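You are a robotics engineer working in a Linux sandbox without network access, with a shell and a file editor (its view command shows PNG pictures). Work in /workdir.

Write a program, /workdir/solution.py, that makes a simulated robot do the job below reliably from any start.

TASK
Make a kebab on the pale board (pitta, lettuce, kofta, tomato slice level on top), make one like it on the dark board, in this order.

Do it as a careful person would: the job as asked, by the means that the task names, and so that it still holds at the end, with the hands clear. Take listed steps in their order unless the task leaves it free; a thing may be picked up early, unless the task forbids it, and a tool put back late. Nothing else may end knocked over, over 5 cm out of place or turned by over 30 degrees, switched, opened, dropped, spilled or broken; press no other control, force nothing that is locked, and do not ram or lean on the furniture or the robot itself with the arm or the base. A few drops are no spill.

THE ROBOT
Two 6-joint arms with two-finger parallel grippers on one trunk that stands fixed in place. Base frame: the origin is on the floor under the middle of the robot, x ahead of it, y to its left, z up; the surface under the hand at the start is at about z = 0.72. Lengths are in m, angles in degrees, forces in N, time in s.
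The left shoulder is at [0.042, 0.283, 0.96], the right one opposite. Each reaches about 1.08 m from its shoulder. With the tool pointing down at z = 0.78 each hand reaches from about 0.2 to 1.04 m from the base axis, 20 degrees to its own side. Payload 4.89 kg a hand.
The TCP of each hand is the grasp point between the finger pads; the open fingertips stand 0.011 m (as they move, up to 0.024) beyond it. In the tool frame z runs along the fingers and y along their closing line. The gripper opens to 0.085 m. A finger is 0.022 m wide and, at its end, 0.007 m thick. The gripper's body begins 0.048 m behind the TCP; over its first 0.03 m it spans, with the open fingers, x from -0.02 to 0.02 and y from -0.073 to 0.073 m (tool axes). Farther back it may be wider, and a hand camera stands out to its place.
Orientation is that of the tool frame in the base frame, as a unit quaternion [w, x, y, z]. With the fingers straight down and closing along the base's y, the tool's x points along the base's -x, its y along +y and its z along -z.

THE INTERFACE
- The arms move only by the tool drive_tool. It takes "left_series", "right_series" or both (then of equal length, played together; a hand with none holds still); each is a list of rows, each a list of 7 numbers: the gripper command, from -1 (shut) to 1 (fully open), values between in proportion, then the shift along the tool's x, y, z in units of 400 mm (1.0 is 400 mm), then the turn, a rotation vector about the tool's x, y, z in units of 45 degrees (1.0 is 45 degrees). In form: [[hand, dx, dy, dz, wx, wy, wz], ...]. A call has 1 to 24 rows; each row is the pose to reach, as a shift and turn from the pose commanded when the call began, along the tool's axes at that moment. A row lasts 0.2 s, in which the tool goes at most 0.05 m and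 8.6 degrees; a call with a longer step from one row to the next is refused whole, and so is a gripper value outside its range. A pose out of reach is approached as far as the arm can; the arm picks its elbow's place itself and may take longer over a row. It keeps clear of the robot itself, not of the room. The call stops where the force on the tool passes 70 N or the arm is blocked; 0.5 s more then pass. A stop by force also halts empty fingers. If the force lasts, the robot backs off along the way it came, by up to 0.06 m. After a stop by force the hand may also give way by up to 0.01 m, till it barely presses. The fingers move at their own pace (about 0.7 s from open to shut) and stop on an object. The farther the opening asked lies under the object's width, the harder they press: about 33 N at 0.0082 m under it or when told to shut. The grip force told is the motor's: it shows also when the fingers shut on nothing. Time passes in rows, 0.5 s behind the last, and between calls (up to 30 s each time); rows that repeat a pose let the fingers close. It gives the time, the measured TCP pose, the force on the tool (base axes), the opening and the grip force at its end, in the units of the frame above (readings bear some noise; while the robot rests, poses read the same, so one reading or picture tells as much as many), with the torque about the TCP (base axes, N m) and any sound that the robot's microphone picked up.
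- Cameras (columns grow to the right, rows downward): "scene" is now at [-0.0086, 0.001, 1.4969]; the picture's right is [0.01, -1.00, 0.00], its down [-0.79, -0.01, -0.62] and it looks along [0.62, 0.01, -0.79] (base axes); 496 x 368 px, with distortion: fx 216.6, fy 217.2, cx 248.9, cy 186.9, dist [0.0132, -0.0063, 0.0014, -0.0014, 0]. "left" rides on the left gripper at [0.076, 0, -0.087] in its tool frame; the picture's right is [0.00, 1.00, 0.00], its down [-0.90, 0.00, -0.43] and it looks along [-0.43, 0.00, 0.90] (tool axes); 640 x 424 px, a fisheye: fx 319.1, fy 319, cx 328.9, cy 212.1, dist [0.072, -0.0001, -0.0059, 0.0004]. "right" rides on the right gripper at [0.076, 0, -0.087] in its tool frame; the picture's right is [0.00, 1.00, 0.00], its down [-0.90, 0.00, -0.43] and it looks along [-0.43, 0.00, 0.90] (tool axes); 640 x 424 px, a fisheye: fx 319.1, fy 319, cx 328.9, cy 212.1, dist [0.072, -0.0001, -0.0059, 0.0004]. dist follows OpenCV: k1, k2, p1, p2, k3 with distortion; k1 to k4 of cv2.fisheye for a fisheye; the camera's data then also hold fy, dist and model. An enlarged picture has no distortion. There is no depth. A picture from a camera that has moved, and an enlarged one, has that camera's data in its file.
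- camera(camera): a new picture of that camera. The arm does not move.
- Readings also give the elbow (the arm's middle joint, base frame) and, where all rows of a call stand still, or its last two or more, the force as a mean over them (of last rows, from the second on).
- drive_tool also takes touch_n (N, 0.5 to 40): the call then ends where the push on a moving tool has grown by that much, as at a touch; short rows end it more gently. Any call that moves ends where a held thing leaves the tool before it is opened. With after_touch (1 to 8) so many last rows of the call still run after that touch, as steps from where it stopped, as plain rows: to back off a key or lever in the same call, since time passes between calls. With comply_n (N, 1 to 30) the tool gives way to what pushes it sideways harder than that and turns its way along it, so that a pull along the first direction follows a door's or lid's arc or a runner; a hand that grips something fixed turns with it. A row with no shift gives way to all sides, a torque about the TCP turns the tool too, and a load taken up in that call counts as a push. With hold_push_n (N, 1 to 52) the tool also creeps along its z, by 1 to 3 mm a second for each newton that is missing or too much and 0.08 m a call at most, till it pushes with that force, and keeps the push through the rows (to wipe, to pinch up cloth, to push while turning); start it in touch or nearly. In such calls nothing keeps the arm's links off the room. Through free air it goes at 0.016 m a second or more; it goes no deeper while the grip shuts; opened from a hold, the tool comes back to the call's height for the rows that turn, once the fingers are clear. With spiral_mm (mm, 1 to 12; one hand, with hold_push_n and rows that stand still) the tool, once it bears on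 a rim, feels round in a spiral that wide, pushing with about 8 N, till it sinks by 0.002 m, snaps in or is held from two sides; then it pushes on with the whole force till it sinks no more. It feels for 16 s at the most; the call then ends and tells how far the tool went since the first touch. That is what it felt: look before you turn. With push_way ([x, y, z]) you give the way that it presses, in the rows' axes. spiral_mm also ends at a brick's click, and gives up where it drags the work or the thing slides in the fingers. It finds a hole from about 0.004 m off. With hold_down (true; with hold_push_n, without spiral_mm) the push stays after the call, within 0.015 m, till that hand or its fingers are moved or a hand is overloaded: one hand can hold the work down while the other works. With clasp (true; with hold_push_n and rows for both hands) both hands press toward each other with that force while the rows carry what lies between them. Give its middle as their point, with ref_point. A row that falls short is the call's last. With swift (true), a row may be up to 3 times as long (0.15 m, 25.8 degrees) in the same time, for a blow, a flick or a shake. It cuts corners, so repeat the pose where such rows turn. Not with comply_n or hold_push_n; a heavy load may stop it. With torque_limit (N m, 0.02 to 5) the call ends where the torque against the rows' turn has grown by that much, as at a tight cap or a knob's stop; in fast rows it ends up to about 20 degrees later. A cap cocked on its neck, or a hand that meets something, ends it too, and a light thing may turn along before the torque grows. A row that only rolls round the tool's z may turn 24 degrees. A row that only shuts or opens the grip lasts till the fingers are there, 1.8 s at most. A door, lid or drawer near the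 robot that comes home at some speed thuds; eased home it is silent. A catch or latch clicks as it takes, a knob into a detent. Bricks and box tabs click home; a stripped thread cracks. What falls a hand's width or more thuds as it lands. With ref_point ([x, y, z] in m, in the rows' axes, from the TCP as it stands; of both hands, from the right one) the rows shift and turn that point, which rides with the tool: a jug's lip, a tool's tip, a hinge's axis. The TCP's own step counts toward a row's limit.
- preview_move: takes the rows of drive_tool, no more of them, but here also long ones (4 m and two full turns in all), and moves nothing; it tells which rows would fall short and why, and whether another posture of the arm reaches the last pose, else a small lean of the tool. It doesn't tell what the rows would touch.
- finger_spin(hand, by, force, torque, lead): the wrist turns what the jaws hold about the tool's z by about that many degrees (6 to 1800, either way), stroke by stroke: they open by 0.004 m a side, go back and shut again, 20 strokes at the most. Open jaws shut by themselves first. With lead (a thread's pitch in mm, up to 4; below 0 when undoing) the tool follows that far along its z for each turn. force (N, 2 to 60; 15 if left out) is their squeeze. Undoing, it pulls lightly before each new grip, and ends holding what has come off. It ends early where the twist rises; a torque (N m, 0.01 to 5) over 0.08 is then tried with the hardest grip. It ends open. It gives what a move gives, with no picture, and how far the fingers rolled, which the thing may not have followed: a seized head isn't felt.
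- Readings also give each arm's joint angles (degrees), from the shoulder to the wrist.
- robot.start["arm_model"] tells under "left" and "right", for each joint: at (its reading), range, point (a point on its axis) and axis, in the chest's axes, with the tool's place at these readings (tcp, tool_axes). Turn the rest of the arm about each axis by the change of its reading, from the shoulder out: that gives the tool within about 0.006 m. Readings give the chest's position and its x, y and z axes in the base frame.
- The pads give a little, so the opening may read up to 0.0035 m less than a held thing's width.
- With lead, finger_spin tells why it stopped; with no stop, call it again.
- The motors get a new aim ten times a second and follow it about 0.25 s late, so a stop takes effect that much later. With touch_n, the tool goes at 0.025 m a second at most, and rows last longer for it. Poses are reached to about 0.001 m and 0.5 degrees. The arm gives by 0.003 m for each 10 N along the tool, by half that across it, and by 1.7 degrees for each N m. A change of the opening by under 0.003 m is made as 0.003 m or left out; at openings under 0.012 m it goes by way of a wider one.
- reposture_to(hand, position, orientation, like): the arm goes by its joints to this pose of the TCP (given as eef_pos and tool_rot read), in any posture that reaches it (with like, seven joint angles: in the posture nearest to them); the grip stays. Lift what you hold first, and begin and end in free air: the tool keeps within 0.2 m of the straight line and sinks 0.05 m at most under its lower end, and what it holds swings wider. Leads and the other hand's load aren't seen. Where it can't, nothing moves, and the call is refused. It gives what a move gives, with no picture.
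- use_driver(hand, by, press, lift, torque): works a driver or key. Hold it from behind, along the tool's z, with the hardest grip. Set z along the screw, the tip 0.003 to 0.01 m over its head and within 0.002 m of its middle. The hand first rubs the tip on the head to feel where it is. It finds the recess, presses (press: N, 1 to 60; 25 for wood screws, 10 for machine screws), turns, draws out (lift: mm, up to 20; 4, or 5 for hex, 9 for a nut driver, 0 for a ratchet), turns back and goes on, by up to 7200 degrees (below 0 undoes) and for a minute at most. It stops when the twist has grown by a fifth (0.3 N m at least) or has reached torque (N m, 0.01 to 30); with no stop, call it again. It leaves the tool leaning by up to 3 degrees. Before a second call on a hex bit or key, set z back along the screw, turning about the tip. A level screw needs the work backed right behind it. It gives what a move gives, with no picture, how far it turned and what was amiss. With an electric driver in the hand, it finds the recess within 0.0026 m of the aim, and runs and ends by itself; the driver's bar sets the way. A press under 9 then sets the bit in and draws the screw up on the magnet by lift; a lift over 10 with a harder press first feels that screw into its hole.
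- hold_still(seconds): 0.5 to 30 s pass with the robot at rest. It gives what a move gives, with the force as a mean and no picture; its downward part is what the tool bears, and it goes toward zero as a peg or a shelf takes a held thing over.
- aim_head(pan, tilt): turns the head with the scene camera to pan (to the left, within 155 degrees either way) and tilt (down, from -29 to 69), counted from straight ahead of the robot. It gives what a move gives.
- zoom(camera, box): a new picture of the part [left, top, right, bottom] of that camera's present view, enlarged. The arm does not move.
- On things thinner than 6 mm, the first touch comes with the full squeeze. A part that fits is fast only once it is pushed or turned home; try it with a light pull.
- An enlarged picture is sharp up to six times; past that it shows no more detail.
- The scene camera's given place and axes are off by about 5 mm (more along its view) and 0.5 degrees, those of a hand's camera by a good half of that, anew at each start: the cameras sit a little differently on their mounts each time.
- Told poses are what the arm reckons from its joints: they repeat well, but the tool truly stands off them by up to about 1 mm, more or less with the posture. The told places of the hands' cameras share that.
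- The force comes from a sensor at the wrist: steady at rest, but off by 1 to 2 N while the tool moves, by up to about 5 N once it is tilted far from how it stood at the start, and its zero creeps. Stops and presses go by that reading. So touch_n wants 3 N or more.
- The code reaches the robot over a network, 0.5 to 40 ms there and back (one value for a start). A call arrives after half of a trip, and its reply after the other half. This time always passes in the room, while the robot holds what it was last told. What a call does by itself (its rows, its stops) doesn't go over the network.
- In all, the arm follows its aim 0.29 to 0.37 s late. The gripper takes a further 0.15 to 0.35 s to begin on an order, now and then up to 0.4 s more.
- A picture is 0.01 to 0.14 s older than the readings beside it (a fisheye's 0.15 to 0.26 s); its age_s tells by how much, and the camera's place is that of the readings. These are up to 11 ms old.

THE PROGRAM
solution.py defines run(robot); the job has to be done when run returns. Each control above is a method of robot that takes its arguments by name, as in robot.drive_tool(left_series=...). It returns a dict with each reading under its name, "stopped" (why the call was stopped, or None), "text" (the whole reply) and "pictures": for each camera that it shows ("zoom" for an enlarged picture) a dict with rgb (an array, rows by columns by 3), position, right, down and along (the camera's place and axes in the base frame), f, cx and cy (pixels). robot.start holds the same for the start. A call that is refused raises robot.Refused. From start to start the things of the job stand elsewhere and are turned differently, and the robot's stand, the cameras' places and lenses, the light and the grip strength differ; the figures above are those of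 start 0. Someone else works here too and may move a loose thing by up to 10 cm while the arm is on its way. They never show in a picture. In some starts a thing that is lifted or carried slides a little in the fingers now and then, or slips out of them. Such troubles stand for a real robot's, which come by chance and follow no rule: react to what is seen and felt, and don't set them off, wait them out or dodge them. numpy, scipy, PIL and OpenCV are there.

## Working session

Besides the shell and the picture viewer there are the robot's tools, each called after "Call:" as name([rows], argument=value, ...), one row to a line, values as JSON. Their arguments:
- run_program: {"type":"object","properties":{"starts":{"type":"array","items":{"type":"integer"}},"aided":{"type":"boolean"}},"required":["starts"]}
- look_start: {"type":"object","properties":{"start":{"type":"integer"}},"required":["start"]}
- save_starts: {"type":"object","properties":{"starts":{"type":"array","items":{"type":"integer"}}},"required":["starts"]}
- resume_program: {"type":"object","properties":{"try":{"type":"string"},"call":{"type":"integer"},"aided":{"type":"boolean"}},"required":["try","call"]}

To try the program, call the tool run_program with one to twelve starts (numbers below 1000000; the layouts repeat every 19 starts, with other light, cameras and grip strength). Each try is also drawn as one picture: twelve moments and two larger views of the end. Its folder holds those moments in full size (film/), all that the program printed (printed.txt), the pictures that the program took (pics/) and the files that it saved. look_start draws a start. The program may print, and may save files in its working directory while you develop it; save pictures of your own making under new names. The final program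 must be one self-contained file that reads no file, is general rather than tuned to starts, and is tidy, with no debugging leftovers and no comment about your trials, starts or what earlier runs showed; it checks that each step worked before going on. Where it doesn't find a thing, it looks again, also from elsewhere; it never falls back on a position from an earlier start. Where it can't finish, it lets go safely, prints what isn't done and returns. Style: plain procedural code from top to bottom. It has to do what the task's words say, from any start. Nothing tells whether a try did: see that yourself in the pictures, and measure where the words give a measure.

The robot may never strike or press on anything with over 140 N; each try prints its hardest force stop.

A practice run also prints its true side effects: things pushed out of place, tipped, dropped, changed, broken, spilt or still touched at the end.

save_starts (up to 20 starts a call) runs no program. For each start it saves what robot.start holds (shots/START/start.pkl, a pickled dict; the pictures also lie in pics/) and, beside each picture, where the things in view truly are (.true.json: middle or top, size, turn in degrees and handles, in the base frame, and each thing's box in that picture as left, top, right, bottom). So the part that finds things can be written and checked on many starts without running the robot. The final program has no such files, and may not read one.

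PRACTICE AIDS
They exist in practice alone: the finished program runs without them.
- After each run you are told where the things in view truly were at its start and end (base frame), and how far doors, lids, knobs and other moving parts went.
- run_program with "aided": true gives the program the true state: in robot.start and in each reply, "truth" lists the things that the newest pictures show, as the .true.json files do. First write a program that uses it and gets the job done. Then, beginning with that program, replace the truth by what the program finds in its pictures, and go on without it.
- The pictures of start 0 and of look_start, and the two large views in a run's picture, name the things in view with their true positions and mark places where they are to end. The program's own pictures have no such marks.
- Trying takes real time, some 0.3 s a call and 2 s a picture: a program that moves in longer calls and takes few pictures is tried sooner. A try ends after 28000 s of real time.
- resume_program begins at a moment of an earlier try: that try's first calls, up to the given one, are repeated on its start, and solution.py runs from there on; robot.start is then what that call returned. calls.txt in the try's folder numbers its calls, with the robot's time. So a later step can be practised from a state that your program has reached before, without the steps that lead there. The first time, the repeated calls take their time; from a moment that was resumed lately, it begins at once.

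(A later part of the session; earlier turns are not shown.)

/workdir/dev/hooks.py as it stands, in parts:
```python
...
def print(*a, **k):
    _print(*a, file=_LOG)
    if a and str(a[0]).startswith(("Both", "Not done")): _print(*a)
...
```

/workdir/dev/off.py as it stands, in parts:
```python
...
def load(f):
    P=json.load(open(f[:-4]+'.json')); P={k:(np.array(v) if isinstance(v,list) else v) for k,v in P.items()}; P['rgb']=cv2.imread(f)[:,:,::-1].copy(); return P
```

```bash
cd /workdir/dev; cat p3_move.py
```

```text
# ---------------------------------------------------------------- moving

def adopt_reading(cell, hand):
    """Takes the measured pose of a hand as the one that it is told to hold."""
    position, axes = cell["frame"][hand] = read_frame(cell["reading"], hand)
    opening = cell["pose"][hand][5]
    yaw = np.degrees(np.arctan2(-axes[1, 0], -axes[0, 0]))
    lean = np.degrees(np.arctan2(axes[:2, 2] @ heading(yaw + 90), -axes[2, 2]))
    cell["pose"][hand] = np.array([*(position + finger_reach(opening) * axes[:, 2]), yaw, lean, opening])


def rows_to(cell, hand, poses):
    position, axes = cell["frame"][hand]
    rows = []
    for pose in poses:
        new_position, new_axes = tool_frame(pose)
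        rows.append([2 * pose[5] / FULL_OPENING - 1, *(axes.T @ (new_position - position) / 0.4),
                     *(Rotation.from_matrix(axes.T @ new_axes).as_rotvec(degrees=True) / 45)])
    return {hand + "_series": np.array(rows).tolist()}


def drive(cell, hand, waypoints, step=0.045, **options):
    """Moves a hand through poses in straight lines. False if it was stopped or fell short."""
    poses = [cell["pose"][hand]]
    for goal in waypoints:
        stride = min(step, 0.045 - abs(finger_reach(goal[5]) - finger_reach(poses[-1][5])))
        count = max(1, distance(goal[:3], poses[-1][:3]) / stride, distance(goal[3:5], poses[-1][3:5]) / 7.5)
        line = np.linspace(poses[-1], goal, int(np.ceil(count)) + 1)[1:]
        line[:, 5] = goal[5]
        poses.extend(line)
    for first in range(1, len(poses), 22):
        part = poses[max(first - 1, 1):first + 22]
        reading = cell["reading"] = cell["robot"].drive_tool(**rows_to(cell, hand, part), **options)
        cell["pose"][hand], cell["frame"][hand] = part[-1], tool_frame(part[-1])
        (position, axes), (told_position, told_axes) = read_frame(reading, hand), cell["frame"][hand]
        short, askew = distance(position, told_position), distance(axes, told_axes)
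        if reading["stopped"] or short > 0.003 or askew > 0.04:
            adopt_reading(cell, hand)
        if reading["stopped"] or short > 0.015 or askew > 0.15:
            return False
    return True


def raised(pose, by):
    return pose + (0, 0, by, 0, 0, 0)


def travel(cell, hand, goal, clear_z=CARRY_Z):
    """Moves a hand to a pose, keeping at least at clear_z between the two places."""
    pose = cell["pose"][hand]
    waypoints = []
    if distance(pose[:2], goal[:2]) > 0.02 or distance(pose[3:5], goal[3:5]) > 20:
        waypoints = [raised(end, clear_z - end[2]) for end in (pose, goal) if end[2] < clear_z - 0.005]
    return drive(cell, hand, waypoints + [goal])


def set_opening(cell, hand, opening, **options):
    """Moves the fingers alone. Gives the grip force."""
    row = [2 * float(opening) / FULL_OPENING - 1, 0, 0, 0, 0, 0, 0]
    reading = cell["reading"] = cell["robot"].drive_tool(**{hand + "_series": [row]}, **options)
    position, axes = cell["frame"][hand]
    cell["pose"][hand] = np.array([*(position + finger_reach(opening) * axes[:, 2]), *cell["pose"][hand][3:5], opening])
    if reading["stopped"] or options:
        adopt_reading(cell, hand)
    return reading[hand + "_grip_force"]


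def squeeze(cell, hand, openings, free, **options):
    """Closes the fingers to each of these openings in turn, from a free one, until they hold something."""
    for opening in openings:
        if set_opening(cell, hand, opening, **options) >= HOLDING_FORCE:
            return True
        set_opening(cell, hand, free)
    return False


def in_reach(cell, hand, poses):
    """Whether a hand could go through these poses in turn."""
    path = [cell["pose"][hand]]
    for goal in poses:
        path.extend(np.linspace(path[-1], goal, int(abs(goal[3] - path[-1][3]) / 120) + 2)[1:])
    try:
        return "would fall short" not in cell["robot"].preview_move(**rows_to(cell, hand, path[1:]))["text"]
    except cell["robot"].Refused:
        return False


def park(cell, hand):
    """Takes an empty hand up and to its own side, out of the way and out of the view."""
    goal = np.array([*PARKED[hand], 0, 0, FULL_OPENING])
    if distance(cell["pose"][hand][:3], goal[:3]) > 0.05:
        travel(cell, hand, goal)


def other_hand(hand):
    return "left" if hand == "right" else "right"


def holds(cell, hand):
    return cell["reading"][hand + "_grip_force"] > 0.7


def put_down(cell, hand):
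    """Lowers whatever a hand still holds until it touches, and lets go."""
    if holds(cell, hand):
        pose = cell["pose"][hand]
        drive(cell, hand, [raised(pose, TABLE_Z + 0.004 - pose[2])], step=0.005, touch_n=3)
        set_opening(cell, hand, min(pose[5] + 0.025, FULL_OPENING))
        drive(cell, hand, [raised(cell["pose"][hand], 0.05)])


def wrist_yaw(cell, hand, yaw):
    """This yaw or its opposite: the one inside the wrist's range that is nearest to the present one."""
    yaws = wrap(yaw, 180) + np.array([-180, 0, 180])
    return min(yaws[np.abs(yaws) <= 105], key=lambda each: abs(each - cell["pose"][hand][3]))


def viewing_yaw(cell, hand, thing):
    """The yaw at which the fingers close across a filling, and along a pitta or a board."""
    return wrist_yaw(cell, hand, thing["yaw"] + (0 if thing["kind"] in GRIPS else 90))


def choose_hand(cell, thing, target):
    """The hand that best reaches both a thing and where it is to go, with the other one parked."""
    stretch = {hand: max(distance(cell["axis"][hand], each["xy"]) for each in (thing, target)) for hand in PARKED}
    hand = "left" if thing["kind"] == "pitta" else "right"
    if stretch[hand] > REACH - 0.07:
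        hand = min(stretch, key=stretch.get)
    park(cell, other_hand(hand))
    return hand


# ---------------------------------------------------------------- finding things

def look(cell, hand):
    """A classified picture from a hand's camera."""
    reading = cell["reading"]
    picture = dict(cell["robot"].camera(camera=hand)["pictures"][hand])
    picture["position"] = picture["position"] + read_frame(reading, hand)[1] @ cell["mount"][hand]
    return classify(picture, gripper_mask(picture, reading, hand))


def look_from(cell, hand, xy, z, yaw, opening=FULL_OPENING):
    """A classified picture with the fingertips at a place, or as near to it as the arm easily reaches."""
    out = xy - cell["axis"][hand]
    out *= min(1, (REACH - 0.01 - 0.25 * (z - TABLE_Z)) / np.linalg.norm(out))
    travel(cell, hand, upright(cell["axis"][hand] + out, z, yaw, opening))
    return look(cell, hand)


def overview(cell):
    """A classified, enlarged picture of the table from the head, with both hands parked."""
    for hand in PARKED:
        park(cell, hand)
    whole = cell["robot"].camera(camera="scene")["pictures"]["scene"]
    corners = project(whole, [(*(TABLE_MIDDLE + (x, y)), TABLE_Z) for x in (-0.36, 0.36) for y in (-0.6, 0.6)])
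    box = np.clip([corners.min(axis=0), corners.max(axis=0)], 0, whole["rgb"].shape[1::-1]).astype(int)
    return classify(cell["robot"].zoom(camera="scene", box=box.ravel().tolist())["pictures"]["zoom"])


def floor_heights(kind):
    """The heights at which a kind may rest when it is not on a board."""
    return {"pitta": (TRIVET_Z, TABLE_Z), **dict.fromkeys(BOARDS, (TABLE_Z,))}.get(kind, (TRAY_Z,))


def stack_height(cell, kind, xy):
    """The top of the board, or of the layers on it, that a thing here would rest on; None if there is none."""
    tops = [top_of(layer) for stack in cell["stacks"].values() for layer in stack
            if kind in LAYERS and layer["kind"] != kind and covers(layer, xy)]
    return max(tops, default=None)


def settle(cell, view, kind, near, reach, but):
    """The outline of this kind that fits best near a place, at the height of whatever it lies on; or None."""
    expected = stack_height(cell, kind, near)
    heights = floor_heights(kind) + (() if expected is None else (expected,))
    found = [thing for thing in (locate(view, kind, z, near, reach, but) for z in heights) if thing]
    if not found:
        return None
    thing = max(found, key=lambda each: each["fit"] - distance(each["xy"], near) * 0.25 / max(reach, 0.12))
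    z = stack_height(cell, kind, thing["xy"])
    if z is None and thing["z"] not in floor_heights(kind):
        z = floor_heights(kind)[-1]
    return thing if z in (None, thing["z"]) else locate(view, kind, z, thing["xy"], 0.03, but)


def spot(cell, view, kind, near, reach, but=()):
    """A loose thing of this kind in a view, or None. A pitta that does not lie flat is given with its "rim"."""
    but = [*but, *(layer for stack in cell["stacks"].values() for layer in stack[1:] if layer["kind"] == kind)]
    if kind != "pitta":
        return settle(cell, view, kind, near, reach, but)
    bread = find_bread(view, TABLE_Z + 0.02, near, reach, but)
    flat = bread and settle(cell, view, kind, bread["xy"], 0.04, but)
    if flat is None or flat["fit"] < 0.45:
        return bread
    scale = (view["position"][2] - flat["z"] - SIZES[kind][3]) / (view["position"][2] - bread["z"])
    return flat if FLAT_PITTA_AREA[0] < bread["area"] * scale ** 2 < FLAT_PITTA_AREA[1] else bread


def search(cell, kind):
    """Looks all over the table for one of a kind that is not in the stock: from the head, then with each hand."""
    known = cell["stock"].get(kind, ())
    thing = spot(cell, overview(cell), kind, TABLE_MIDDLE, 0.6, known)
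    for hand, side in (("left", 1), ("right", -1)):
        for x, y in ((0.42, 0.3), (0.72, 0.3), (0.72, 0.0), (0.42, 0.0)):
            if thing is None:
                park(cell, other_hand(hand))
                place = np.array([x, side * y])
                thing = spot(cell, look_from(cell, hand, place, TABLE_Z + 0.25, 0), kind, place, 0.3, known)
    return thing


def survey(cell):
    """Notes roughly where the ingredients and the boards are."""
    view = overview(cell)
    for kind in LAYERS:
        cell["stock"][kind] = []
        for _ in BOARDS:
            thing = locate(view, kind, floor_heights(kind)[0], TABLE_MIDDLE, 0.6, cell["stock"][kind])
            if thing:
                cell["stock"][kind].append(thing)
    for kind in BOARDS:
        board = locate(view, kind, TABLE_Z, TABLE_MIDDLE, 0.6) or search(cell, kind)
        cell["stacks"][kind] = [board] if board else []


def inspect(cell, hand, thing):
    """Looks at a thing from above. Gives it as it really lies, with the view; None if it is nowhere near."""
    kind = thing["kind"]
    near, far = 0.10 if kind in GRIPS else 0.14, 0.24
    height = near
    for _ in range(5):
        yaw = viewing_yaw(cell, hand, thing)
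        view = look_from(cell, hand, thing["xy"] + 0.03 * heading(yaw), thing["z"] + height, yaw)
        seen = spot(cell, view, kind, thing["xy"], 0.12 if height == near else 0.2)
        if seen and height == near and distance(seen["xy"], thing["xy"]) < 0.035:
            return dict(seen, view=view)
        if not seen and height == far:
            break
        thing, height = (seen, near) if seen else (thing, far)
    return None


def follow_stack(cell, view, stack, reach=0.12):
    """Finds the top of a stack again, and notes it if the stack has been moved. False if it is not seen."""
    top = stack[-1]
    but = [layer for other in cell["stacks"].values() for layer in other
           if other is not stack and layer["kind"] == top["kind"]]
    seen = locate(view, top["kind"], top["z"], top["xy"], reach, but)
    if seen is None:
        return False
    turn = wrap(seen["yaw"] - top["yaw"], 180)
    if len(stack) == 1 or distance(seen["xy"], top["xy"]) > 0.008 or abs(turn) > 8:
        stack[:] = [carried(layer, top, dict(seen, yaw=top["yaw"] + turn)) for layer in stack]
    return True
```

```bash
cd /workdir/dev; cat p4_task.py; cat hooks.py
```

```text
# ---------------------------------------------------------------- the pitta

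def drape_path(board, grip, lean, end):
    """Poses that lay a hanging pitta along a board, far end first, with the tool toward one end of the board."""
    azimuth = board["yaw"] + end + grip["slant"]
    far = board["xy"] + (grip["radius"] - 0.004) * heading(azimuth)
    length = 2 * grip["radius"] - 0.016
    arc = [(0, HANG_Z - top_of(board))] + [length * heading(angle) + (0, 0.006) for angle in range(90, -1, -15)]
    return [leaning(far - back * heading(azimuth), top_of(board) + up, azimuth, lean, 0) for back, up in arc]


def plan_drape(cell, hand, board, grip, first=()):
    """The lean and the board's end from which the hand, after the poses "first", can lay the pitta; or None."""
    for lean in np.sign(grip["lean"]) * np.array([40, 28, 16]):
        for end in sorted((0, 180), key=lambda each: abs(drape_path(board, grip, lean, each)[0][3])):
            path = drape_path(board, grip, lean, end)
            if abs(path[0][3]) < 150 and in_reach(cell, hand, [*first, path[1], path[-1]]):
                return lean, end
    return None


def find_overhang(cell, hand, pitta, board):
    """A grip on a part of the pitta's rim that stands free over the table, near one of its ends; or None."""
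    for axis in sorted((pitta["yaw"], pitta["yaw"] + 180), key=lambda each: heading(each)[1]):
        yaw = viewing_yaw(cell, hand, pitta)
        view = look_from(cell, hand, pitta["xy"] - 0.115 * heading(axis) + 0.03 * heading(yaw), CARRY_Z, yaw)
        seen = locate(view, "pitta", pitta["z"], pitta["xy"], 0.03)
        if seen is None or distance(seen["xy"], pitta["xy"]) > 0.02:
            return None
        for slant in (0, -8, 8, -16, 16, -24, 24, -32, 32):
            azimuth = axis + slant
            radius = 1 / np.linalg.norm(heading(slant) / SIZES["pitta"][:2])
            if not table_beside(view, seen["xy"] - radius * heading(azimuth), azimuth, pitta["z"]):
                continue
            radius, z = measure_rim((pitta["view"], view), pitta["xy"], azimuth)
            if z < TABLE_Z + 0.016:
                continue
            lean = 60 * np.sign(wrap(azimuth))
            grip = {"rim": pitta["xy"] - radius * heading(azimuth), "z": z, "azimuth": azimuth,
                    "slant": slant, "radius": radius, "lean": lean}
            if plan_drape(cell, hand, board, grip, [leaning(grip["rim"], z - 0.016, azimuth, lean, 0.034)]):
                return grip
    return None


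def scoop_pitta(cell, hand, grip):
    """Slides one finger under the free rim, brings it up level with the trivet and closes on the rim."""
    azimuth, lean = grip["azimuth"], grip["lean"]
    inside, low = grip["rim"] + 0.019 * heading(azimuth), max(grip["z"] - 0.016, TABLE_Z + 0.009)
    outside = leaning(inside - 0.028 * heading(azimuth), low, azimuth, lean, 0.044)
    if not travel(cell, hand, raised(outside, 0.04)):
        return False
    if not drive(cell, hand, [outside, leaning(inside, low, azimuth, lean, 0.044)], step=0.005, touch_n=4):
        drive(cell, hand, [raised(outside, 0.005), raised(outside, 0.05)], step=0.02)
        return False
    drive(cell, hand, [leaning(inside, low + 0.009, azimuth, lean, 0.028)])
    drive(cell, hand, [leaning(inside, TRIVET_Z - 0.001, azimuth, lean, 0.014)])
    if squeeze(cell, hand, (0.003, 0.0015), 0.014):
        return True
    drive(cell, hand, [raised(outside, 0.01), raised(outside, 0.05)], step=0.02)
    return False


def choose_pinch(cell, hand, pitta, board, failed):
    """A grip on an end of a flat pitta, or on a far corner of a folded one, unlike those that have failed."""
    grips = []
    if "rim" in pitta:
        for rim in pitta["rim"][::6]:
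            x, y = pitta["xy"] - rim
            grips.append({"rim": rim, "azimuth": np.degrees(np.arctan2(y, x)), "slant": 0,
                          "radius": SIZES["pitta"][0], "cost": -15 * np.hypot(x, y)})
    else:
        for axis, slant in product((pitta["yaw"], pitta["yaw"] + 180), (0, -15, 15)):
            radius = 1 / np.linalg.norm(heading(slant) / SIZES["pitta"][:2])
            grips.append({"rim": pitta["xy"] - radius * heading(axis + slant), "azimuth": axis + slant, "slant": slant,
                          "radius": radius, "cost": abs(slant) / 60 + 0.1 * heading(axis)[1]})
    for grip in grips:
        grip.update(z=pitta["z"], lean=np.copysign(1, wrap(grip["azimuth"])))
        grip["cost"] += sum(np.exp(-distance(grip["rim"], other) / 0.02) for other in failed)
    for grip in sorted(grips, key=lambda each: each["cost"]):
        if plan_drape(cell, hand, board, grip, [pinch_pose(grip)]):
            return grip
    return None


def pinch_pose(grip):
    xy = grip["rim"] + 0.017 * heading(grip["azimuth"])
    return upright(xy, grip["z"] + 0.045, wrap(grip["azimuth"] - 90 * grip["lean"]), 0.04)


def pinch_pitta(cell, hand, grip):
    """Comes down astride the rim and pinches up a fold."""
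    over = pinch_pose(grip)
    if not travel(cell, hand, over) or drive(cell, hand, [raised(over, -0.08)], step=0.004, touch_n=3):
        return False
    return squeeze(cell, hand, (0.003,), over[5], hold_push_n=3)


def lift_pitta(cell, hand, grip):
    """Peels the gripped pitta up until it hangs."""
    start = cell["pose"][hand]
    forward = np.array([*heading(grip["azimuth"]), 0, 0, 0, 0])
    arc = [raised(start + 0.135 * (1 - cos) * forward, 0.15 * sin) * (1, 1, 1, 1, cos, 1)
           for cos, sin in heading(np.arange(15, 76, 15)).T]
    hanging = upright(start[:2] + 0.09 * forward[:2], HANG_Z, start[3], start[5])
    return drive(cell, hand, arc + [hanging], step=0.03) and holds(cell, hand)


def lay_pitta(cell, hand, grip, stack):
    """Carries the hanging pitta to its board, lays it there and lets go."""
    opening = cell["pose"][hand][5]
    plan = plan_drape(cell, hand, stack[0], grip)
    if plan is None:
        return False
    yaw = drape_path(stack[0], grip, *plan)[0][3]
    for _ in range(3):
        above = upright(stack[0]["xy"], HANG_Z, yaw, opening)
        if not drive(cell, hand, [above], step=0.035) or not holds(cell, hand):
            return False
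        if follow_stack(cell, look(cell, hand), stack, 0.15) and distance(stack[0]["xy"], above[:2]) < 0.04:
            break
    lean, end = plan_drape(cell, hand, stack[0], grip) or plan
    path = [np.append(pose[:5], opening) for pose in drape_path(stack[0], grip, lean, end)]
    if not drive(cell, hand, path[:1], step=0.03) or not drive(cell, hand, path[1:], step=0.02):
        return False
    azimuth, low = stack[0]["yaw"] + end + grip["slant"], path[-1]
    wide = 0.022 if abs(grip["lean"]) > 1 else 0.04
    drive(cell, hand, [leaning(low[:2], low[2], azimuth, lean, wide)])
    back = leaning(low[:2] - 0.036 * heading(azimuth), low[2] + 0.006, azimuth, lean, wide)
    drive(cell, hand, [back], step=0.01)
    drive(cell, hand, [raised(back, 0.08)])
    return True


def move_pitta(cell, hand, pitta, stack, failed):
    """Tries to bring a pitta onto a board. Gives where it should be now."""
    if pitta["z"] == TRIVET_Z and len(failed) < 4:
        grip, take = find_overhang(cell, hand, pitta, stack[0]), scoop_pitta
    else:
        grip, take = choose_pinch(cell, hand, pitta, stack[0], failed), pinch_pitta
    failed.append(grip["rim"] if grip else pitta["xy"])
    if grip is None or not take(cell, hand, grip):
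        return pitta
    if lift_pitta(cell, hand, grip) and lay_pitta(cell, hand, grip, stack):
        return dict(pitta, xy=stack[0]["xy"], yaw=stack[0]["yaw"], z=top_of(stack[0]))
    put_down(cell, hand)
    return dict(pitta, xy=cell["pose"][hand][:2])


# ---------------------------------------------------------------- the fillings

def choose_grip(thing, failed):
    """The grip with the most room for the fingers, and unlike those that have failed."""
    taken = clutter(thing["view"], thing)
    footprint = np.stack(np.meshgrid(np.linspace(-0.011, 0.011, 12), np.linspace(-0.001, 0.0085, 11))).reshape(2, -1)
    grips = []
    for along, turn, width, drawback in GRIPS[thing["kind"]]:
        frame = {"xy": point_on(thing, along, 0), "yaw": thing["yaw"] + turn}
        for left, right in product(np.minimum(width + np.array([0.008, 0.012, 0.016]), FULL_OPENING) / 2, repeat=2):
            pads = np.array([point_on(frame, 0, left), point_on(frame, 0, -right)])
            cost = drawback + 15 * abs(left - right) - 10 * (left + right - width)
            for side, gap in ((1, left), (-1, right)):
                cost += taken(point_on(frame, footprint[0, :, None], side * (gap + footprint[1, :, None])))
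            cost += sum(np.exp(-distance(pads, other) / 0.008) for other in failed)
            grips.append({"cost": cost, "along": along, "turn": turn, "width": width, "pads": pads,
                          "across": (left - right) / 2, "opening": left + right})
    return min(grips, key=lambda grip: grip["cost"])


def grip_pose(cell, hand, thing, grip, height):
    yaw = thing["yaw"] + grip["turn"]
    xy = point_on(thing, grip["along"], 0) + grip["across"] * heading(yaw + 90)
    return upright(xy, thing["z"] + height, wrist_yaw(cell, hand, yaw), grip["opening"])


def pick_filling(cell, hand, thing, grip, leeway):
    """Grips a filling lightly from above. Gives it as it lies between the fingers, or None.

    The fingers feel their way down, and may be stopped higher than the filling's underside by the leeway.
    """
    give, deeper, height = SQUEEZES[thing["kind"]]
    travel(cell, hand, grip_pose(cell, hand, thing, grip, 0.04))
    seen = spot(cell, look(cell, hand), thing["kind"], thing["xy"], 0.03)
    if seen is None or distance(seen["xy"], thing["xy"]) > 0.012:
        return None
    seen["yaw"] = thing["yaw"] + wrap(seen["yaw"] - thing["yaw"], 180)
    over = grip_pose(cell, hand, seen, grip, 0.022)
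    if not travel(cell, hand, over):
        return None
    touched = not drive(cell, hand, [raised(over, -0.03)], step=0.003, touch_n=3)
    floor = cell["pose"][hand][2] if touched else seen["z"]
    if floor > seen["z"] + height + leeway:
        return None
    underside, first = min(floor, seen["z"] + 0.002), grip["width"] - give
    tips = max(floor + 0.001, underside + height) + finger_reach(first - deeper) - finger_reach(grip["opening"])
    drive(cell, hand, [raised(over, tips - over[2])])
    if squeeze(cell, hand, first - deeper * np.arange(5), grip["opening"]):
        return dict(seen, xy=seen["xy"] + over[:2] - point_on(seen, grip["along"], 0), z=underside)
    return None


def approach_stack(cell, hand, thing, stack):
    """Carries a filling to the side of a stack and finds the stack again. Gives the view, or None."""
    start = cell["pose"][hand]
    for side, z in ((1, CARRY_Z), (1, CARRY_Z + 0.06), (-1, CARRY_Z + 0.12), (1, CARRY_Z + 0.03), (-1, CARRY_Z)):
        top = stack[-1]
        yaw = wrist_yaw(cell, hand, top["yaw"])
        aside = heading(yaw + 90) * (0.08 if thing["kind"] == "tomato" else 0.125)
        aside *= side if aside @ (start[:2] - top["xy"]) > 0 else -side
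        view = look_from(cell, hand, top["xy"] + aside + 0.03 * heading(yaw), z, yaw, start[5])
        if not holds(cell, hand):
            return None
        if follow_stack(cell, view, stack, 0.15) and distance(stack[-1]["xy"], top["xy"]) < 0.03:
            return view
    return None


def lay_filling(cell, hand, thing, grip, stack):
    """Carries the gripped filling to a stack, sets it on the middle of the top layer and lets go."""
    start = cell["pose"][hand]
    view = approach_stack(cell, hand, thing, stack)
    if view is None:
        return False
    beside, below = cell["pose"][hand], stack[-1]
    held = carried(thing, place_of(start), place_of(beside))
    held = slid(view, held) or held
    turn = wrap(below["yaw"] - (beside[3] if held["kind"] == "tomato" else held["yaw"]), 180)
    goal = carried(place_of(beside), held, {"xy": below["xy"], "z": top_of(below) + 0.001, "yaw": held["yaw"] + turn})
    down = upright(goal["xy"], goal["z"], goal["yaw"], start[5])
    if not travel(cell, hand, raised(down, 0.022)) or not holds(cell, hand):
        return False
    drive(cell, hand, [down], step=0.004, touch_n=3)
    set_opening(cell, hand, min(grip["width"] + 0.011, FULL_OPENING))
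    drive(cell, hand, [raised(cell["pose"][hand], 0.03)], step=0.015)
    return True


def slid(view, held):
    """A held filling as it now lies, if it is clearly seen to have slid in the fingers; else None."""
    seen = locate(view, held["kind"], held["z"], held["xy"], 0.03)
    if seen is None or seen["fit"] < 0.45:
        return None
    turned = held["kind"] != "tomato" and abs(wrap(seen["yaw"] - held["yaw"], 180)) > 6
    return seen if turned or distance(seen["xy"], held["xy"]) > 0.007 else None


def move_filling(cell, hand, thing, stack, failed):
    """Tries to bring a filling onto a stack. Gives where it should be now."""
    grip = choose_grip(thing, failed)
    gripped = pick_filling(cell, hand, thing, grip, 0.004 + 0.002 * len(failed))
    if gripped is None:
        failed.append(grip["pads"])
        return thing
    picked_at = cell["pose"][hand]
    if lay_filling(cell, hand, gripped, grip, stack):
        return dict(thing, xy=stack[-1]["xy"], yaw=stack[-1]["yaw"], z=top_of(stack[-1]))
    if holds(cell, hand):
        travel(cell, hand, raised(picked_at, 0.02))
        put_down(cell, hand)
    return dict(thing, xy=cell["pose"][hand][:2], yaw=cell["pose"][hand][3])


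# ---------------------------------------------------------------- the job

def lies_right(thing, below, slack):
    """Whether a layer lies flat on the middle of the one below, and along it."""
    centred = np.all(np.abs(offset_from(below, thing["xy"])) <= slack * np.array(TOLERANCE[thing["kind"]]))
    aligned = thing["kind"] == "tomato" or abs(wrap(thing["yaw"] - below["yaw"], 180)) < 20 * slack
    return centred and aligned and "rim" not in thing


def add_layer(cell, kind, stack):
    """Puts one ingredient on a stack, until it is seen to lie right there."""
    stock = cell["stock"][kind]
    thing, failed = stock.pop(0) if stock else None, []
    for attempt in range(ATTEMPTS + 1):
        thing = thing or search(cell, kind) or (stock.pop(0) if stock else None)
        if thing is None:
            return False
        hand = choose_hand(cell, thing, stack[-1])
        thing = inspect(cell, hand, thing)
        if thing and lies_right(thing, stack[-1], max(1, 0.8 + attempt / ATTEMPTS)):
            stack.append(thing)
            return True
        if thing and attempt < ATTEMPTS:
            thing = (move_pitta if kind == "pitta" else move_filling)(cell, hand, thing, stack, failed)
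    return False


def make_kebabs(cell):
    """Gives what is not done, or None."""
    survey(cell)
    for board in BOARDS:
        stack = cell["stacks"][board]
        if not stack:
            return f"the {board} was not found"
        for kind in LAYERS:
            if not add_layer(cell, kind, stack):
                return f"the kebab on the {board} lacks its {kind} and all that comes after it"
    return None


def run(robot):
    start = robot.start
    cell = {"robot": robot, "reading": start, "axis": {}, "pose": {}, "frame": {}, "mount": {},
            "stock": {}, "stacks": {}}
    for hand in PARKED:
        cell["axis"][hand] = np.add(start["chest position"], start["arm_model"][hand]["point"][0])[:2]
        cell["pose"][hand] = upright((0, 0), 0, 0, FULL_OPENING)
        adopt_reading(cell, hand)
        cell["mount"][hand] = mount_error(start, hand)
    try:
        undone = make_kebabs(cell)
    except robot.Refused as refusal:
        undone = f"the kebabs are unfinished, as the robot refused a call ({refusal})"
    for hand in PARKED:
        put_down(cell, hand)
        park(cell, hand)
    print("Both kebabs are made." if undone is None else f"Not done: {undone}.")


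# ================= development hooks =================
import time as _time, pickle as _pickle
_D = {"truth": [], "n": 0, "t": 0}
_K = {'warm pitta': 'pitta', 'cos lettuce leaf': 'lettuce', 'lamb kofta': 'kofta', 'tomato slice': 'tomato'}
np.set_printoptions(precision=4, suppress=True, linewidth=200)
_print = print
_LOG = open("log.txt", "w", buffering=1)
def print(*a, **k):
    _print(*a, file=_LOG)
    if a and str(a[0]).startswith(("Both", "Not done")): _print(*a)
def _note(r):
    T = r.get("truth")
    if isinstance(T, dict): T = T.get("things")
    if not T: return
    _D["now"] = T
    old = _D["truth"]
    for t in T:
        same = [o for o in old if o["name"] == t["name"]]
        o = min(same, key=lambda o: distance(o["centre"], t["centre"])) if same else None
        if o is None or distance(o["centre"], t["centre"]) > 0.004:
            print(f"      TRUTH t={r.get('t')} {t['name']} {t['centre']} yaw {t.get('yaw')} tilt {t.get('tilt')} top {t.get('top_z')}" + (f" corners {t['corners']}" if 'corners' in t and o else ""))
            old.append(t)
class _Robot:
    def __init__(s, robot): s._r = robot; s.start = robot.start; s.Refused = robot.Refused
    def __getattr__(s, name):
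        def call(**kw):
            r = getattr(s._r, name)(**kw); _D["n"] += 1; _D["t"] = r.get("t", _D["t"])
            if name == "drive_tool":
                h = "left" if "left_series" in kw else "right"
                print(f"  #{_D['n']} t={r['t']} {h[0]} rows {len(kw[h+'_series'])} p {r[h+'_eef_pos']} F {r[h+'_force']} w {r[h+'_width']} gf {r[h+'_grip_force']}", {k: v for k, v in kw.items() if 'series' not in k} or "", "STOP " + r["stopped"][:110] if r["stopped"] else "", "SOUND " + str(r.get("sound")) if r.get("sound") else "")
            elif name == "preview_move":
                _D["n"] += 0
                if "would fall short" in r["text"]: print(f"  #{_D['n']} preview", r["text"][:160].replace("\n", " "))
            else:
                print(f"  #{_D['n']} t={r.get('t')} {name} {kw}")
            _note(r)
            return r
        return call
def _wrap(name, show=None):
    f = globals()[name]
    def g(*a, **k):
        r = f(*a, **k)
        print(f" {name}:", show(a, r) if show else r)
        return r
    globals()[name] = g
def _thing(a, r):
    if r and "rim" in r: return f"HEAP {r['xy']} area {r['area']:.4f}"
    if r is None: return "None"
    s = f"{r['kind']} {r['xy']} yaw {r['yaw']:.0f} z {r['z']:.4f} fit {r['fit']:.2f}"
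    T = [t for t in _D.get("now", []) if _K.get(t["name"], t["name"]) == r["kind"]]
    if T:
        t = min(T, key=lambda t: distance(t["centre"][:2], r["xy"]))
        s += f" | err {((r['xy'] - t['centre'][:2]) * 1000).round(1)} true z {t['centre'][2]} yaw {t.get('yaw')}"
    return s
_wrap("choose_grip", lambda a, r: {k: round(float(v), 4) for k, v in r.items() if k != "pads"})
_classify = classify
def classify(picture, mask=1):
    _D["k"] = _D.get("k", 0) + 1
    _pickle.dump({"picture": {k: v for k, v in picture.items() if k != "rgb"}, "png": cv2.imencode(".png", picture["rgb"])[1], "mask": None if np.isscalar(mask) else np.packbits(mask), "truth": _D.get("now"), "n": _D["n"]}, open(f"view{_D['n']:03d}.pkl", "wb"))
    return _classify(picture, mask)
for _n in ("spot", "inspect", "search", "pick_filling", "slid"): _wrap(_n, _thing)
for _n in ("measure_rim", "find_overhang", "plan_drape", "choose_hand", "lies_right", "add_layer", "mount_error", "scoop_pitta", "pinch_pitta"): _wrap(_n)
_wrap("follow_stack", lambda a, r: f"{r} " + _thing(a, a[2][-1]))
_wrap("survey", lambda a, r: "\n   ".join([""] + [_thing(a, t) for v in [*a[0]["stock"].values(), *a[0]["stacks"].values()] for t in v]))
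_run = run
def run(robot):
    _note(robot.start); t0 = _time.time()
    _run(_Robot(robot)); print("real", t0, _time.time() - t0, "robot", _D["t"])
_wrap("choose_pinch", lambda a, r: r and f"{r['rim']} az {r['azimuth']:.0f}")
_wrap("squeeze"); _wrap("lift_pitta"); _wrap("approach_stack", lambda a, r: r is not None)
```

```bash
cd /workdir/dev; cat xlib.py; cat e24.py; cat hk.py; cat sm.py; cat lg.sh; cat ed.py
```

```text
import time
_LOG = open("log.txt", "w", buffering=1)
def log(*a): print(*a, file=_LOG)
def mkcell(robot):
    start = robot.start
    cell = {"robot": robot, "reading": start, "axis": {}, "pose": {}, "frame": {}, "mount": {}, "stock": {}, "stacks": {}}
    for hand in PARKED:
        cell["pose"][hand] = upright((0, 0), 0, 0, start[hand+"_width"])
        adopt_reading(cell, hand)
        cell["axis"][hand] = np.add(start["chest position"], start["arm_model"][hand]["point"][0])[:2]
        if "pictures" in start and hand in start["pictures"]: cell["mount"][hand] = mount_error(start, hand)
        else: cell["mount"][hand] = np.zeros(3)
    return cell
def things(r, name):
    T = r.get("truth") or []; T = T["things"] if isinstance(T, dict) else T
    return [t for t in T if name in t["name"]]
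def tp(r, xy):
    T = things(r, "warm pitta")
    t = min(T, key=lambda t: distance(t["centre"][:2], xy)) if T else None
    return t and (t["centre"], t["top_z"])
def zoomon(robot, cam, p, half=55):
    pic = robot.camera(camera=cam)["pictures"][cam]
    u, v = project(pic, np.array([p]))[0]
    u = np.clip(u, half * 1.5, 639 - half * 1.5); v = np.clip(v, half, 423 - half)
    robot.zoom(camera=cam, box=[int(u - half * 1.5), int(v - half), int(u + half * 1.5), int(v + half)])
def tpt(r, xy):
    T = things(r, "warm pitta")
    return min(T, key=lambda t: distance(t["centre"][:2], xy)) if T else None
def run(robot):
    cell = mkcell(robot); hand = "left"
    rng = np.random.default_rng(int(abs(robot.start["left_eef_pos"][0]) * 1e4))
    triv = things(robot.start, "slatted trivet"); U = rng.uniform
    def rd(): r = cell["reading"]; return f"{r['left_width']*1000:.1f} {r['left_grip_force']} "
    for tv in sorted(triv, key=lambda t: t["centre"][0]):
        tc = np.array(tv["centre"][:2]); az = min((tv["yaw"], tv["yaw"] + 180), key=lambda a: heading(a)[1])
        if distance(cell["axis"][hand], tc) > 0.8: continue
        c = np.array(tpt(robot.start, tc)["centre"][:2]); bias = -0.007
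        for n in range(9):
            off = offset_from({"xy": tc, "yaw": az}, c)
            if abs(off[1]) > 0.018 or not -0.018 < off[0] < 0.011: log("OFF", off.round(3)); break
            depth = U(0.009, max(0.0091, min(0.022, 0.019 - off[0]))); lat = U(-0.008, 0.008); lean = -U(50, 64); z = U(0.749, 0.755); fixed = int(rng.integers(2))
            inside = c - (0.0845 - depth) * heading(az) + lat * heading(az + 90)
            mid = leaning(inside, z, az, lean, 0); mid[5] = 0.046
            if fixed: first = leaning(inside - 0.003 * heading(az), 0.730, az, lean, 0.046)
            else: first = raised(mid, max(0, 0.730 - (z - 0.023 * np.sin(np.radians(-lean)))))
            out = first.copy(); out[:2] -= 0.025 * heading(az)
            travel(cell, hand, raised(out, 0.03)); drive(cell, hand, [out, first], step=0.01)
            if fixed:
                drive(cell, hand, [leaning(inside - 0.003 * heading(az), 0.739, az, lean, 0.028)]); mid[5] = 0.014; drive(cell, hand, [mid])
            set_opening(cell, hand, 0.003)
            s = f"R {n} {off[0]*1000:.0f} {depth*1000:.1f} {lat*1000:.1f} {-lean:.0f} {z:.4f} {fixed} " + rd()
            lift_pitta(cell, hand, {"azimuth": az}); s += rd(); op = cell["pose"][hand][5]
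            t = tpt(cell["reading"], tc)
            if not (t and t["top_z"] > 0.9): log(s, "DROPPED"); break
            far = tc + (0.0805 + bias) * heading(az) + lat * heading(az + 90); length = 0.165 - depth
            arc = [(0, HANG_Z - TRIVET_Z, 0.01)] + [(*(length * heading(a) + (0, 0.006)), 40 - a * 0.4) for a in range(90, -1, -15)]
            path = [np.append(leaning(far - b * heading(az), TRIVET_Z + u, az, -l, 0)[:5], op) for b, u, l in arc]
            drive(cell, hand, path[:1], step=0.03); drive(cell, hand, path[1:], step=0.02); s += rd()
            a = tpt(cell["reading"], tc); low = path[-1]
            drive(cell, hand, [leaning(low[:2], low[2], az, -40, 0.022)])
            back = leaning(low[:2] - 0.04 * heading(az), low[2] + 0.004, az, -40, 0.022)
            drive(cell, hand, [back], step=0.01)
            drive(cell, hand, [raised(back, 0.045)]); t = tpt(cell["reading"], tc); c = np.array(t["centre"][:2])
            log(s, f"{distance(a['centre'], t['centre']) * 1000:.0f} {t['top_z']}", "HOOKED" if t["top_z"] > 0.775 else "")
            bias -= 0.6 * (offset_from({"xy": tc, "yaw": az}, np.array(a["centre"][:2]))[0] + 0.0)
            if t["top_z"] > 0.775:
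                def free(tag):
                    t = tpt(robot.camera(camera=hand), tc); log("U", tag, t["top_z"]); return t["top_z"] < 0.775
                done = False
                for tag in ("reclose", "shake", "reclose2"):
                    if tag == "shake":
                        cell["reading"] = robot.drive_tool(left_series=[[-0.4, 0, 0, d / 0.4, 0, 0, 0] for d in (-0.06, 0, -0.06, 0, -0.06, 0, 0)], swift=True)
                    else:
                        set_opening(cell, hand, 0.0); set_opening(cell, hand, 0.06)
                    if free(tag): done = True; break
                if not done: return
                break
import glob,sys,numpy as np
R=[]
for f in sorted(glob.glob('/workdir/runs/'+sys.argv[1]+'/log.txt')):
    s=f.split('start')[1].split('/')[0]; rows=[]
    for l in open(f):
        p=l.split()
        if p[0]=='R' and 'DROPPED' not in l:
            v=list(map(float,p[1:16])); rows.append(v)
            if v[13]>5 or v[14]>0.76: print(s,l.strip())
        else: print(s,l.strip())
    R+=rows
R=np.array(R); bad=(R[:,13]>5)|(R[:,14]>0.76); hook=R[:,14]>0.775
print(len(R),bad.sum(),hook.sum())
for i,nm in ((0,'n'),(2,'depth'),(3,'lat'),(4,'lean'),(5,'z'),(6,'fixed'),(7,'w'),(8,'gf')):
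    q=np.unique(np.quantile(R[:,i],[0,.25,.5,.75,1])); q=np.array([0,.5,1]) if nm=='fixed' else q; b=np.clip(np.searchsorted(q,R[:,i],'right')-1,0,len(q)-2)
    print(nm,[f"{q[k]:.4g}-{q[k+1]:.4g}: {hook[b==k].sum()}/{bad[b==k].sum()}/{(b==k).sum()}" for k in range(len(q)-1)])
import re,glob,sys,os
for d in sorted(glob.glob('/workdir/runs/'+sys.argv[1]),key=lambda d:(d.split('_start')[0],int(d.split('start')[-1]))):
    L=open(d+'/log.txt').read().split('\n'); out=[]; cur=''; gf=w=None; n=0; prev=''
    for l in L:
        m=re.match(r'\s+#(\d+) t=([\d.]+) ([lr]) rows.* w ([\d.]+) gf ([\d.]+)',l)
        if m:
            n=m[1]; w,gf=m[4],m[5]
            if 'held thing left' in l: cur+=f' LOST#{n}'
            elif 'STOP' in l and 'force on the tool changed' not in l: cur+=f' STOP#{n}'
            if 'SOUND' in l: cur+=f' SOUND#{n}'
        elif l.startswith(' squeeze:'): cur+=f" {gf}N" if 'True' in l else f' nogrip#{n}'
        elif l.startswith((' scoop_pitta: False',' pinch_pitta: False',' pick_filling: None')): cur+=f' miss#{n}'
        elif l.startswith(' pinch_pitta: True'): cur+='(pinch)'
        elif l.startswith(' inspect: HEAP'): cur+=f' heap#{n}'
        elif l.startswith(' inspect: None'): cur+=f' gone#{n}'
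        elif l.startswith(' search:'): cur+=' search'+('0' if 'None' in l else '')
        elif l.startswith(' find_overhang: None'): cur+=' noover'
        elif l.startswith(' follow_stack: False'): cur+=f' nostack#{n}'
        elif l.startswith(' slid:') and 'None' not in l: cur+=' slid'
        elif l.startswith(' lift_pitta: False'): cur+=f' liftfail#{n}'
        elif l.startswith(' approach_stack: False'): cur+=f' carryfail#{n}'
        elif l.startswith(' add_layer'): out.append(cur.strip()); cur=''
        elif l.startswith(('Not done','Traceback')): cur+=' '+l[:60]
        elif l.startswith('real'): cur+=' t='+l.split()[-1]
    print(d[14:],' | '.join(out+[cur.strip()]))
#!/bin/bash
d=$(ls -d /workdir/runs/$1 | head -1); f=$d/log.txt; [ -f $f ] || f=$d/printed.txt
sed -e 's/ corners.*//' -e 's/yaw None tilt None//' -e 's/ yaw None//' -e 's/ top None//' -e 's/STOP stopped in row/STOP/' -e 's/(\(right\|left\) hand): the force on the tool changed.*/touch/' -e 's/(\(right\|left\) hand): the held thing left.*/LOST/' -e 's/np.float64//g' -e 's/0000000[0-9]*//g' -e "s/{'touch_n': .}//" -e 's/ rows / x/' -e 's/cos lettuce //' -e 's/true z/tz/' -e "s/'//g" -e 's/  */ /g' $f | sed -e "s/ F \[[^]]*\]//" | grep -v "plan_drape\|squeeze:\|camera\|^\.\.\.\.\|choose_hand\|lies_right: False" | cut -c1-170
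def sub(f,a,b,n=1):
    s=open(f).read(); assert s.count(a)>=1,(f,a); open(f,'w').write(s.replace(a,b) if n==0 else s.replace(a,b,n))
def between(f,a,b,new):
    s=open(f).read(); i=s.index(a); j=s.index(b,i) if b else len(s); open(f,'w').write(s[:i]+new+s[j:])
```

```bash
cd /workdir/dev; grep -l hold_down e*.py; grep -n -B12 -A14 hold_down $(grep -l hold_down e*.py | tail -1) | cut -c1-220; python - <<'E'
import json,glob,numpy as np
for s in range(19):
    T=json.load(open(glob.glob(f'/workdir/shots/{s}/pics/*scene*.true.json')[0]))
    T=T['things'] if isinstance(T,dict) else T
    b={t['name']:t for t in T if 'board' in t['name']}
    v=list(b.values())
    d=np.subtract(v[1]['centre'],v[0]['centre'])[:2]
    print(s,[ (k[:5],np.round(t['centre'][:2],2).tolist(),t.get('yaw')) for k,t in b.items()],round(np.linalg.norm(d),3),round(np.degrees(np.arctan2(d[1],d[0]))))
E
```

```text
e14.py
e15.py
e23.py
1-def run(robot):
2-    cell = mkcell(robot); L, R = "left", "right"
3-    low = cell["pose"][L].copy(); lean = low[4]; az = low[3] + 90 * np.sign(lean)
4-    def st(tag):
5-        r = cell["reading"]; print(tag, r["left_force"], tp(r, low[:2]), (r["stopped"] or "")[:30])
6-    xy = low[:2] + 0.055 * heading(az)
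7-    over = upright(xy, 0.765, wrist_yaw(cell, R, az), 0.03)
8-    print(travel(cell, R, over, 0.86), cell["reading"]["text"][:0])
9-    drive(cell, R, [raised(over, -0.035)], step=0.004, touch_n=3)
10:    set_opening(cell, R, 0.03, hold_push_n=6, hold_down=True)
11-    drive(cell, L, [leaning(low[:2], low[2], az, lean, 0.022)]); st("open")
12-    for k in range(1, 9):
13-        back = leaning(low[:2] - 0.015 * k * heading(az), low[2] + 0.008 + 0.004 * k, az, np.sign(lean) * 75, 0.022)
14-        drive(cell, L, [back], step=0.008); st(f"back{k}")
15-    adopt_reading(cell, R)
16-    drive(cell, R, [raised(cell["pose"][R], 0.08)]); st("Rup")
17-    print(tp(robot.camera(camera=R), low[:2]))
0 [('pale ', [0.62, 0.17], -87.0), ('dark ', [0.48, -0.06], 168.0)] 0.261 -122
1 [('pale ', [0.44, 0.21], -25.0), ('dark ', [0.46, -0.01], 178.0)] 0.223 -83
2 [('pale ', [0.49, 0.24], 93.0), ('dark ', [0.68, -0.04], -88.0)] 0.333 -55
3 [('pale ', [0.5, 0.03], -98.0), ('dark ', [0.54, -0.25], 5.0)] 0.286 -82
4 [('pale ', [0.62, 0.19], 171.0), ('dark ', [0.48, -0.02], 8.0)] 0.256 -123
5 [('pale ', [0.64, 0.16], 2.0), ('dark ', [0.6, -0.09], -40.0)] 0.253 -97
6 [('pale ', [0.55, 0.18], -107.0), ('dark ', [0.59, -0.07], -97.0)] 0.256 -81
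7 [('pale ', [0.48, 0.21], -125.0), ('dark ', [0.52, -0.03], 169.0)] 0.246 -80
8 [('pale ', [0.57, 0.08], -95.0), ('dark ', [0.45, -0.16], 98.0)] 0.272 -115
9 [('pale ', [0.39, -0.02], 98.0), ('dark ', [0.57, -0.2], -86.0)] 0.256 -46
10 [('pale ', [0.6, 0.19], 122.0), ('dark ', [0.59, -0.07], 163.0)] 0.265 -91
11 [('pale ', [0.32, 0.13], -6.0), ('dark ', [0.39, -0.06], 6.0)] 0.206 -72
12 [('pale ', [0.57, 0.07], -174.0), ('dark ', [0.56, -0.14], -83.0)] 0.21 -94
13 [('pale ', [0.54, 0.2], -134.0), ('dark ', [0.57, -0.06], -92.0)] 0.259 -83
14 [('pale ', [0.58, 0.16], 75.0), ('dark ', [0.52, -0.07], 11.0)] 0.24 -104
15 [('pale ', [0.56, 0.09], 16.0), ('dark ', [0.62, -0.13], -92.0)] 0.229 -74
16 [('pale ', [0.59, 0.17], 92.0), ('dark ', [0.55, -0.06], -86.0)] 0.24 -99
17 [('pale ', [0.6, 0.06], 8.0), ('dark ', [0.56, -0.16], 84.0)] 0.222 -100
18 [('pale ', [0.53, 0.03], -37.0), ('dark ', [0.5, -0.22], 29.0)] 0.254 -99
```

```bash
cd /workdir; ls runs/034_start3; cat runs/034_start3/log.txt | head; head -8 runs/034_start3/calls.txt | cut -c1-150; python - <<'E'
import json,glob
T=json.load(open(glob.glob('/workdir/shots/3/pics/*scene*.true.json')[0])); T=T['things'] if isinstance(T,dict) else T
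for t in T:
    if 'pitta' in t['name'] or 'trivet' in t['name']: print(t['name'],t['centre'],t.get('yaw'))
E
```

```text
calls.txt
film
film.png
log.txt
pics
printed.txt
solution.py
OFF [ 0.036 -0.035]
R 0 1 16.6 1.2 63 0.7509 0 2.0 7.0 1.7 5.3 1.7 5.7  2 0.755 
R 1 -3 18.5 -0.9 51 0.7530 0 1.7 8.4 1.3 8.7 1.7 8.3  4 0.755 
R 2 -1 10.2 2.1 52 0.7544 0 1.3 8.4 1.3 7.5 1.3 8.0  2 0.755 
R 3 2 16.9 1.9 58 0.7510 1 1.7 8.5 1.3 8.1 1.3 8.4  2 0.755 
R 4 -3 10.3 -7.7 55 0.7539 1 0.7 8.5 1.3 7.8 1.3 8.1  2 0.764 
R 5 -4 9.3 6.2 61 0.7506 1 1.3 8.4 2.0 0.0  DROPPED
1 4.0 s drive_tool
2 6.1 s drive_tool
3 11.7 s drive_tool
4 15.2 s drive_tool
5 16.2 s drive_tool
6 20.0 s drive_tool
7 21.5 s drive_tool
8 23.2 s drive_tool
warm pitta [0.55, 0.214, 0.745] None
warm pitta [0.746, 0.192, 0.751] None
slatted trivet [0.585, 0.25, 0.734] -90.0
slatted trivet [0.746, 0.193, 0.734] -120.0
```

```bash
cd /workdir; python - <<'E'
import json,glob,numpy as np
for s in list(range(38))+[41]:
    T=json.load(open(glob.glob(f'/workdir/shots/{s}/pics/*scene*.true.json')[0])); T=T['things'] if isinstance(T,dict) else T
    P=[t['centre'] for t in T if t['name']=='warm pitta']; V=[t['centre'] for t in T if 'trivet' in t['name']]
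    o=[min(np.linalg.norm(np.subtract(p,v)[:2]) for v in V) for p in P]
    if max(o)>0.004 or len(P)!=2: print(s,np.round(o,3),P)
E
python -c "
import cv2
a=cv2.imread('/workdir/shots/3/pics/000_scene.png');b=cv2.imread('/workdir/shots/3/pics/000_left.png')
import numpy as np
cv2.imwrite('/tmp/a.png',np.hstack([cv2.resize(a,(572,424)),b]))"
```

```text
3 [0.05  0.001] [[0.55, 0.214, 0.745], [0.746, 0.192, 0.751]]
22 [0.05  0.001] [[0.55, 0.214, 0.745], [0.746, 0.192, 0.751]]
23 [0.001 0.313] [[0.583, 0.417, 0.751], [0.894, 0.389, 0.751]]
41 [0.05  0.001] [[0.55, 0.214, 0.745], [0.746, 0.192, 0.751]]
```

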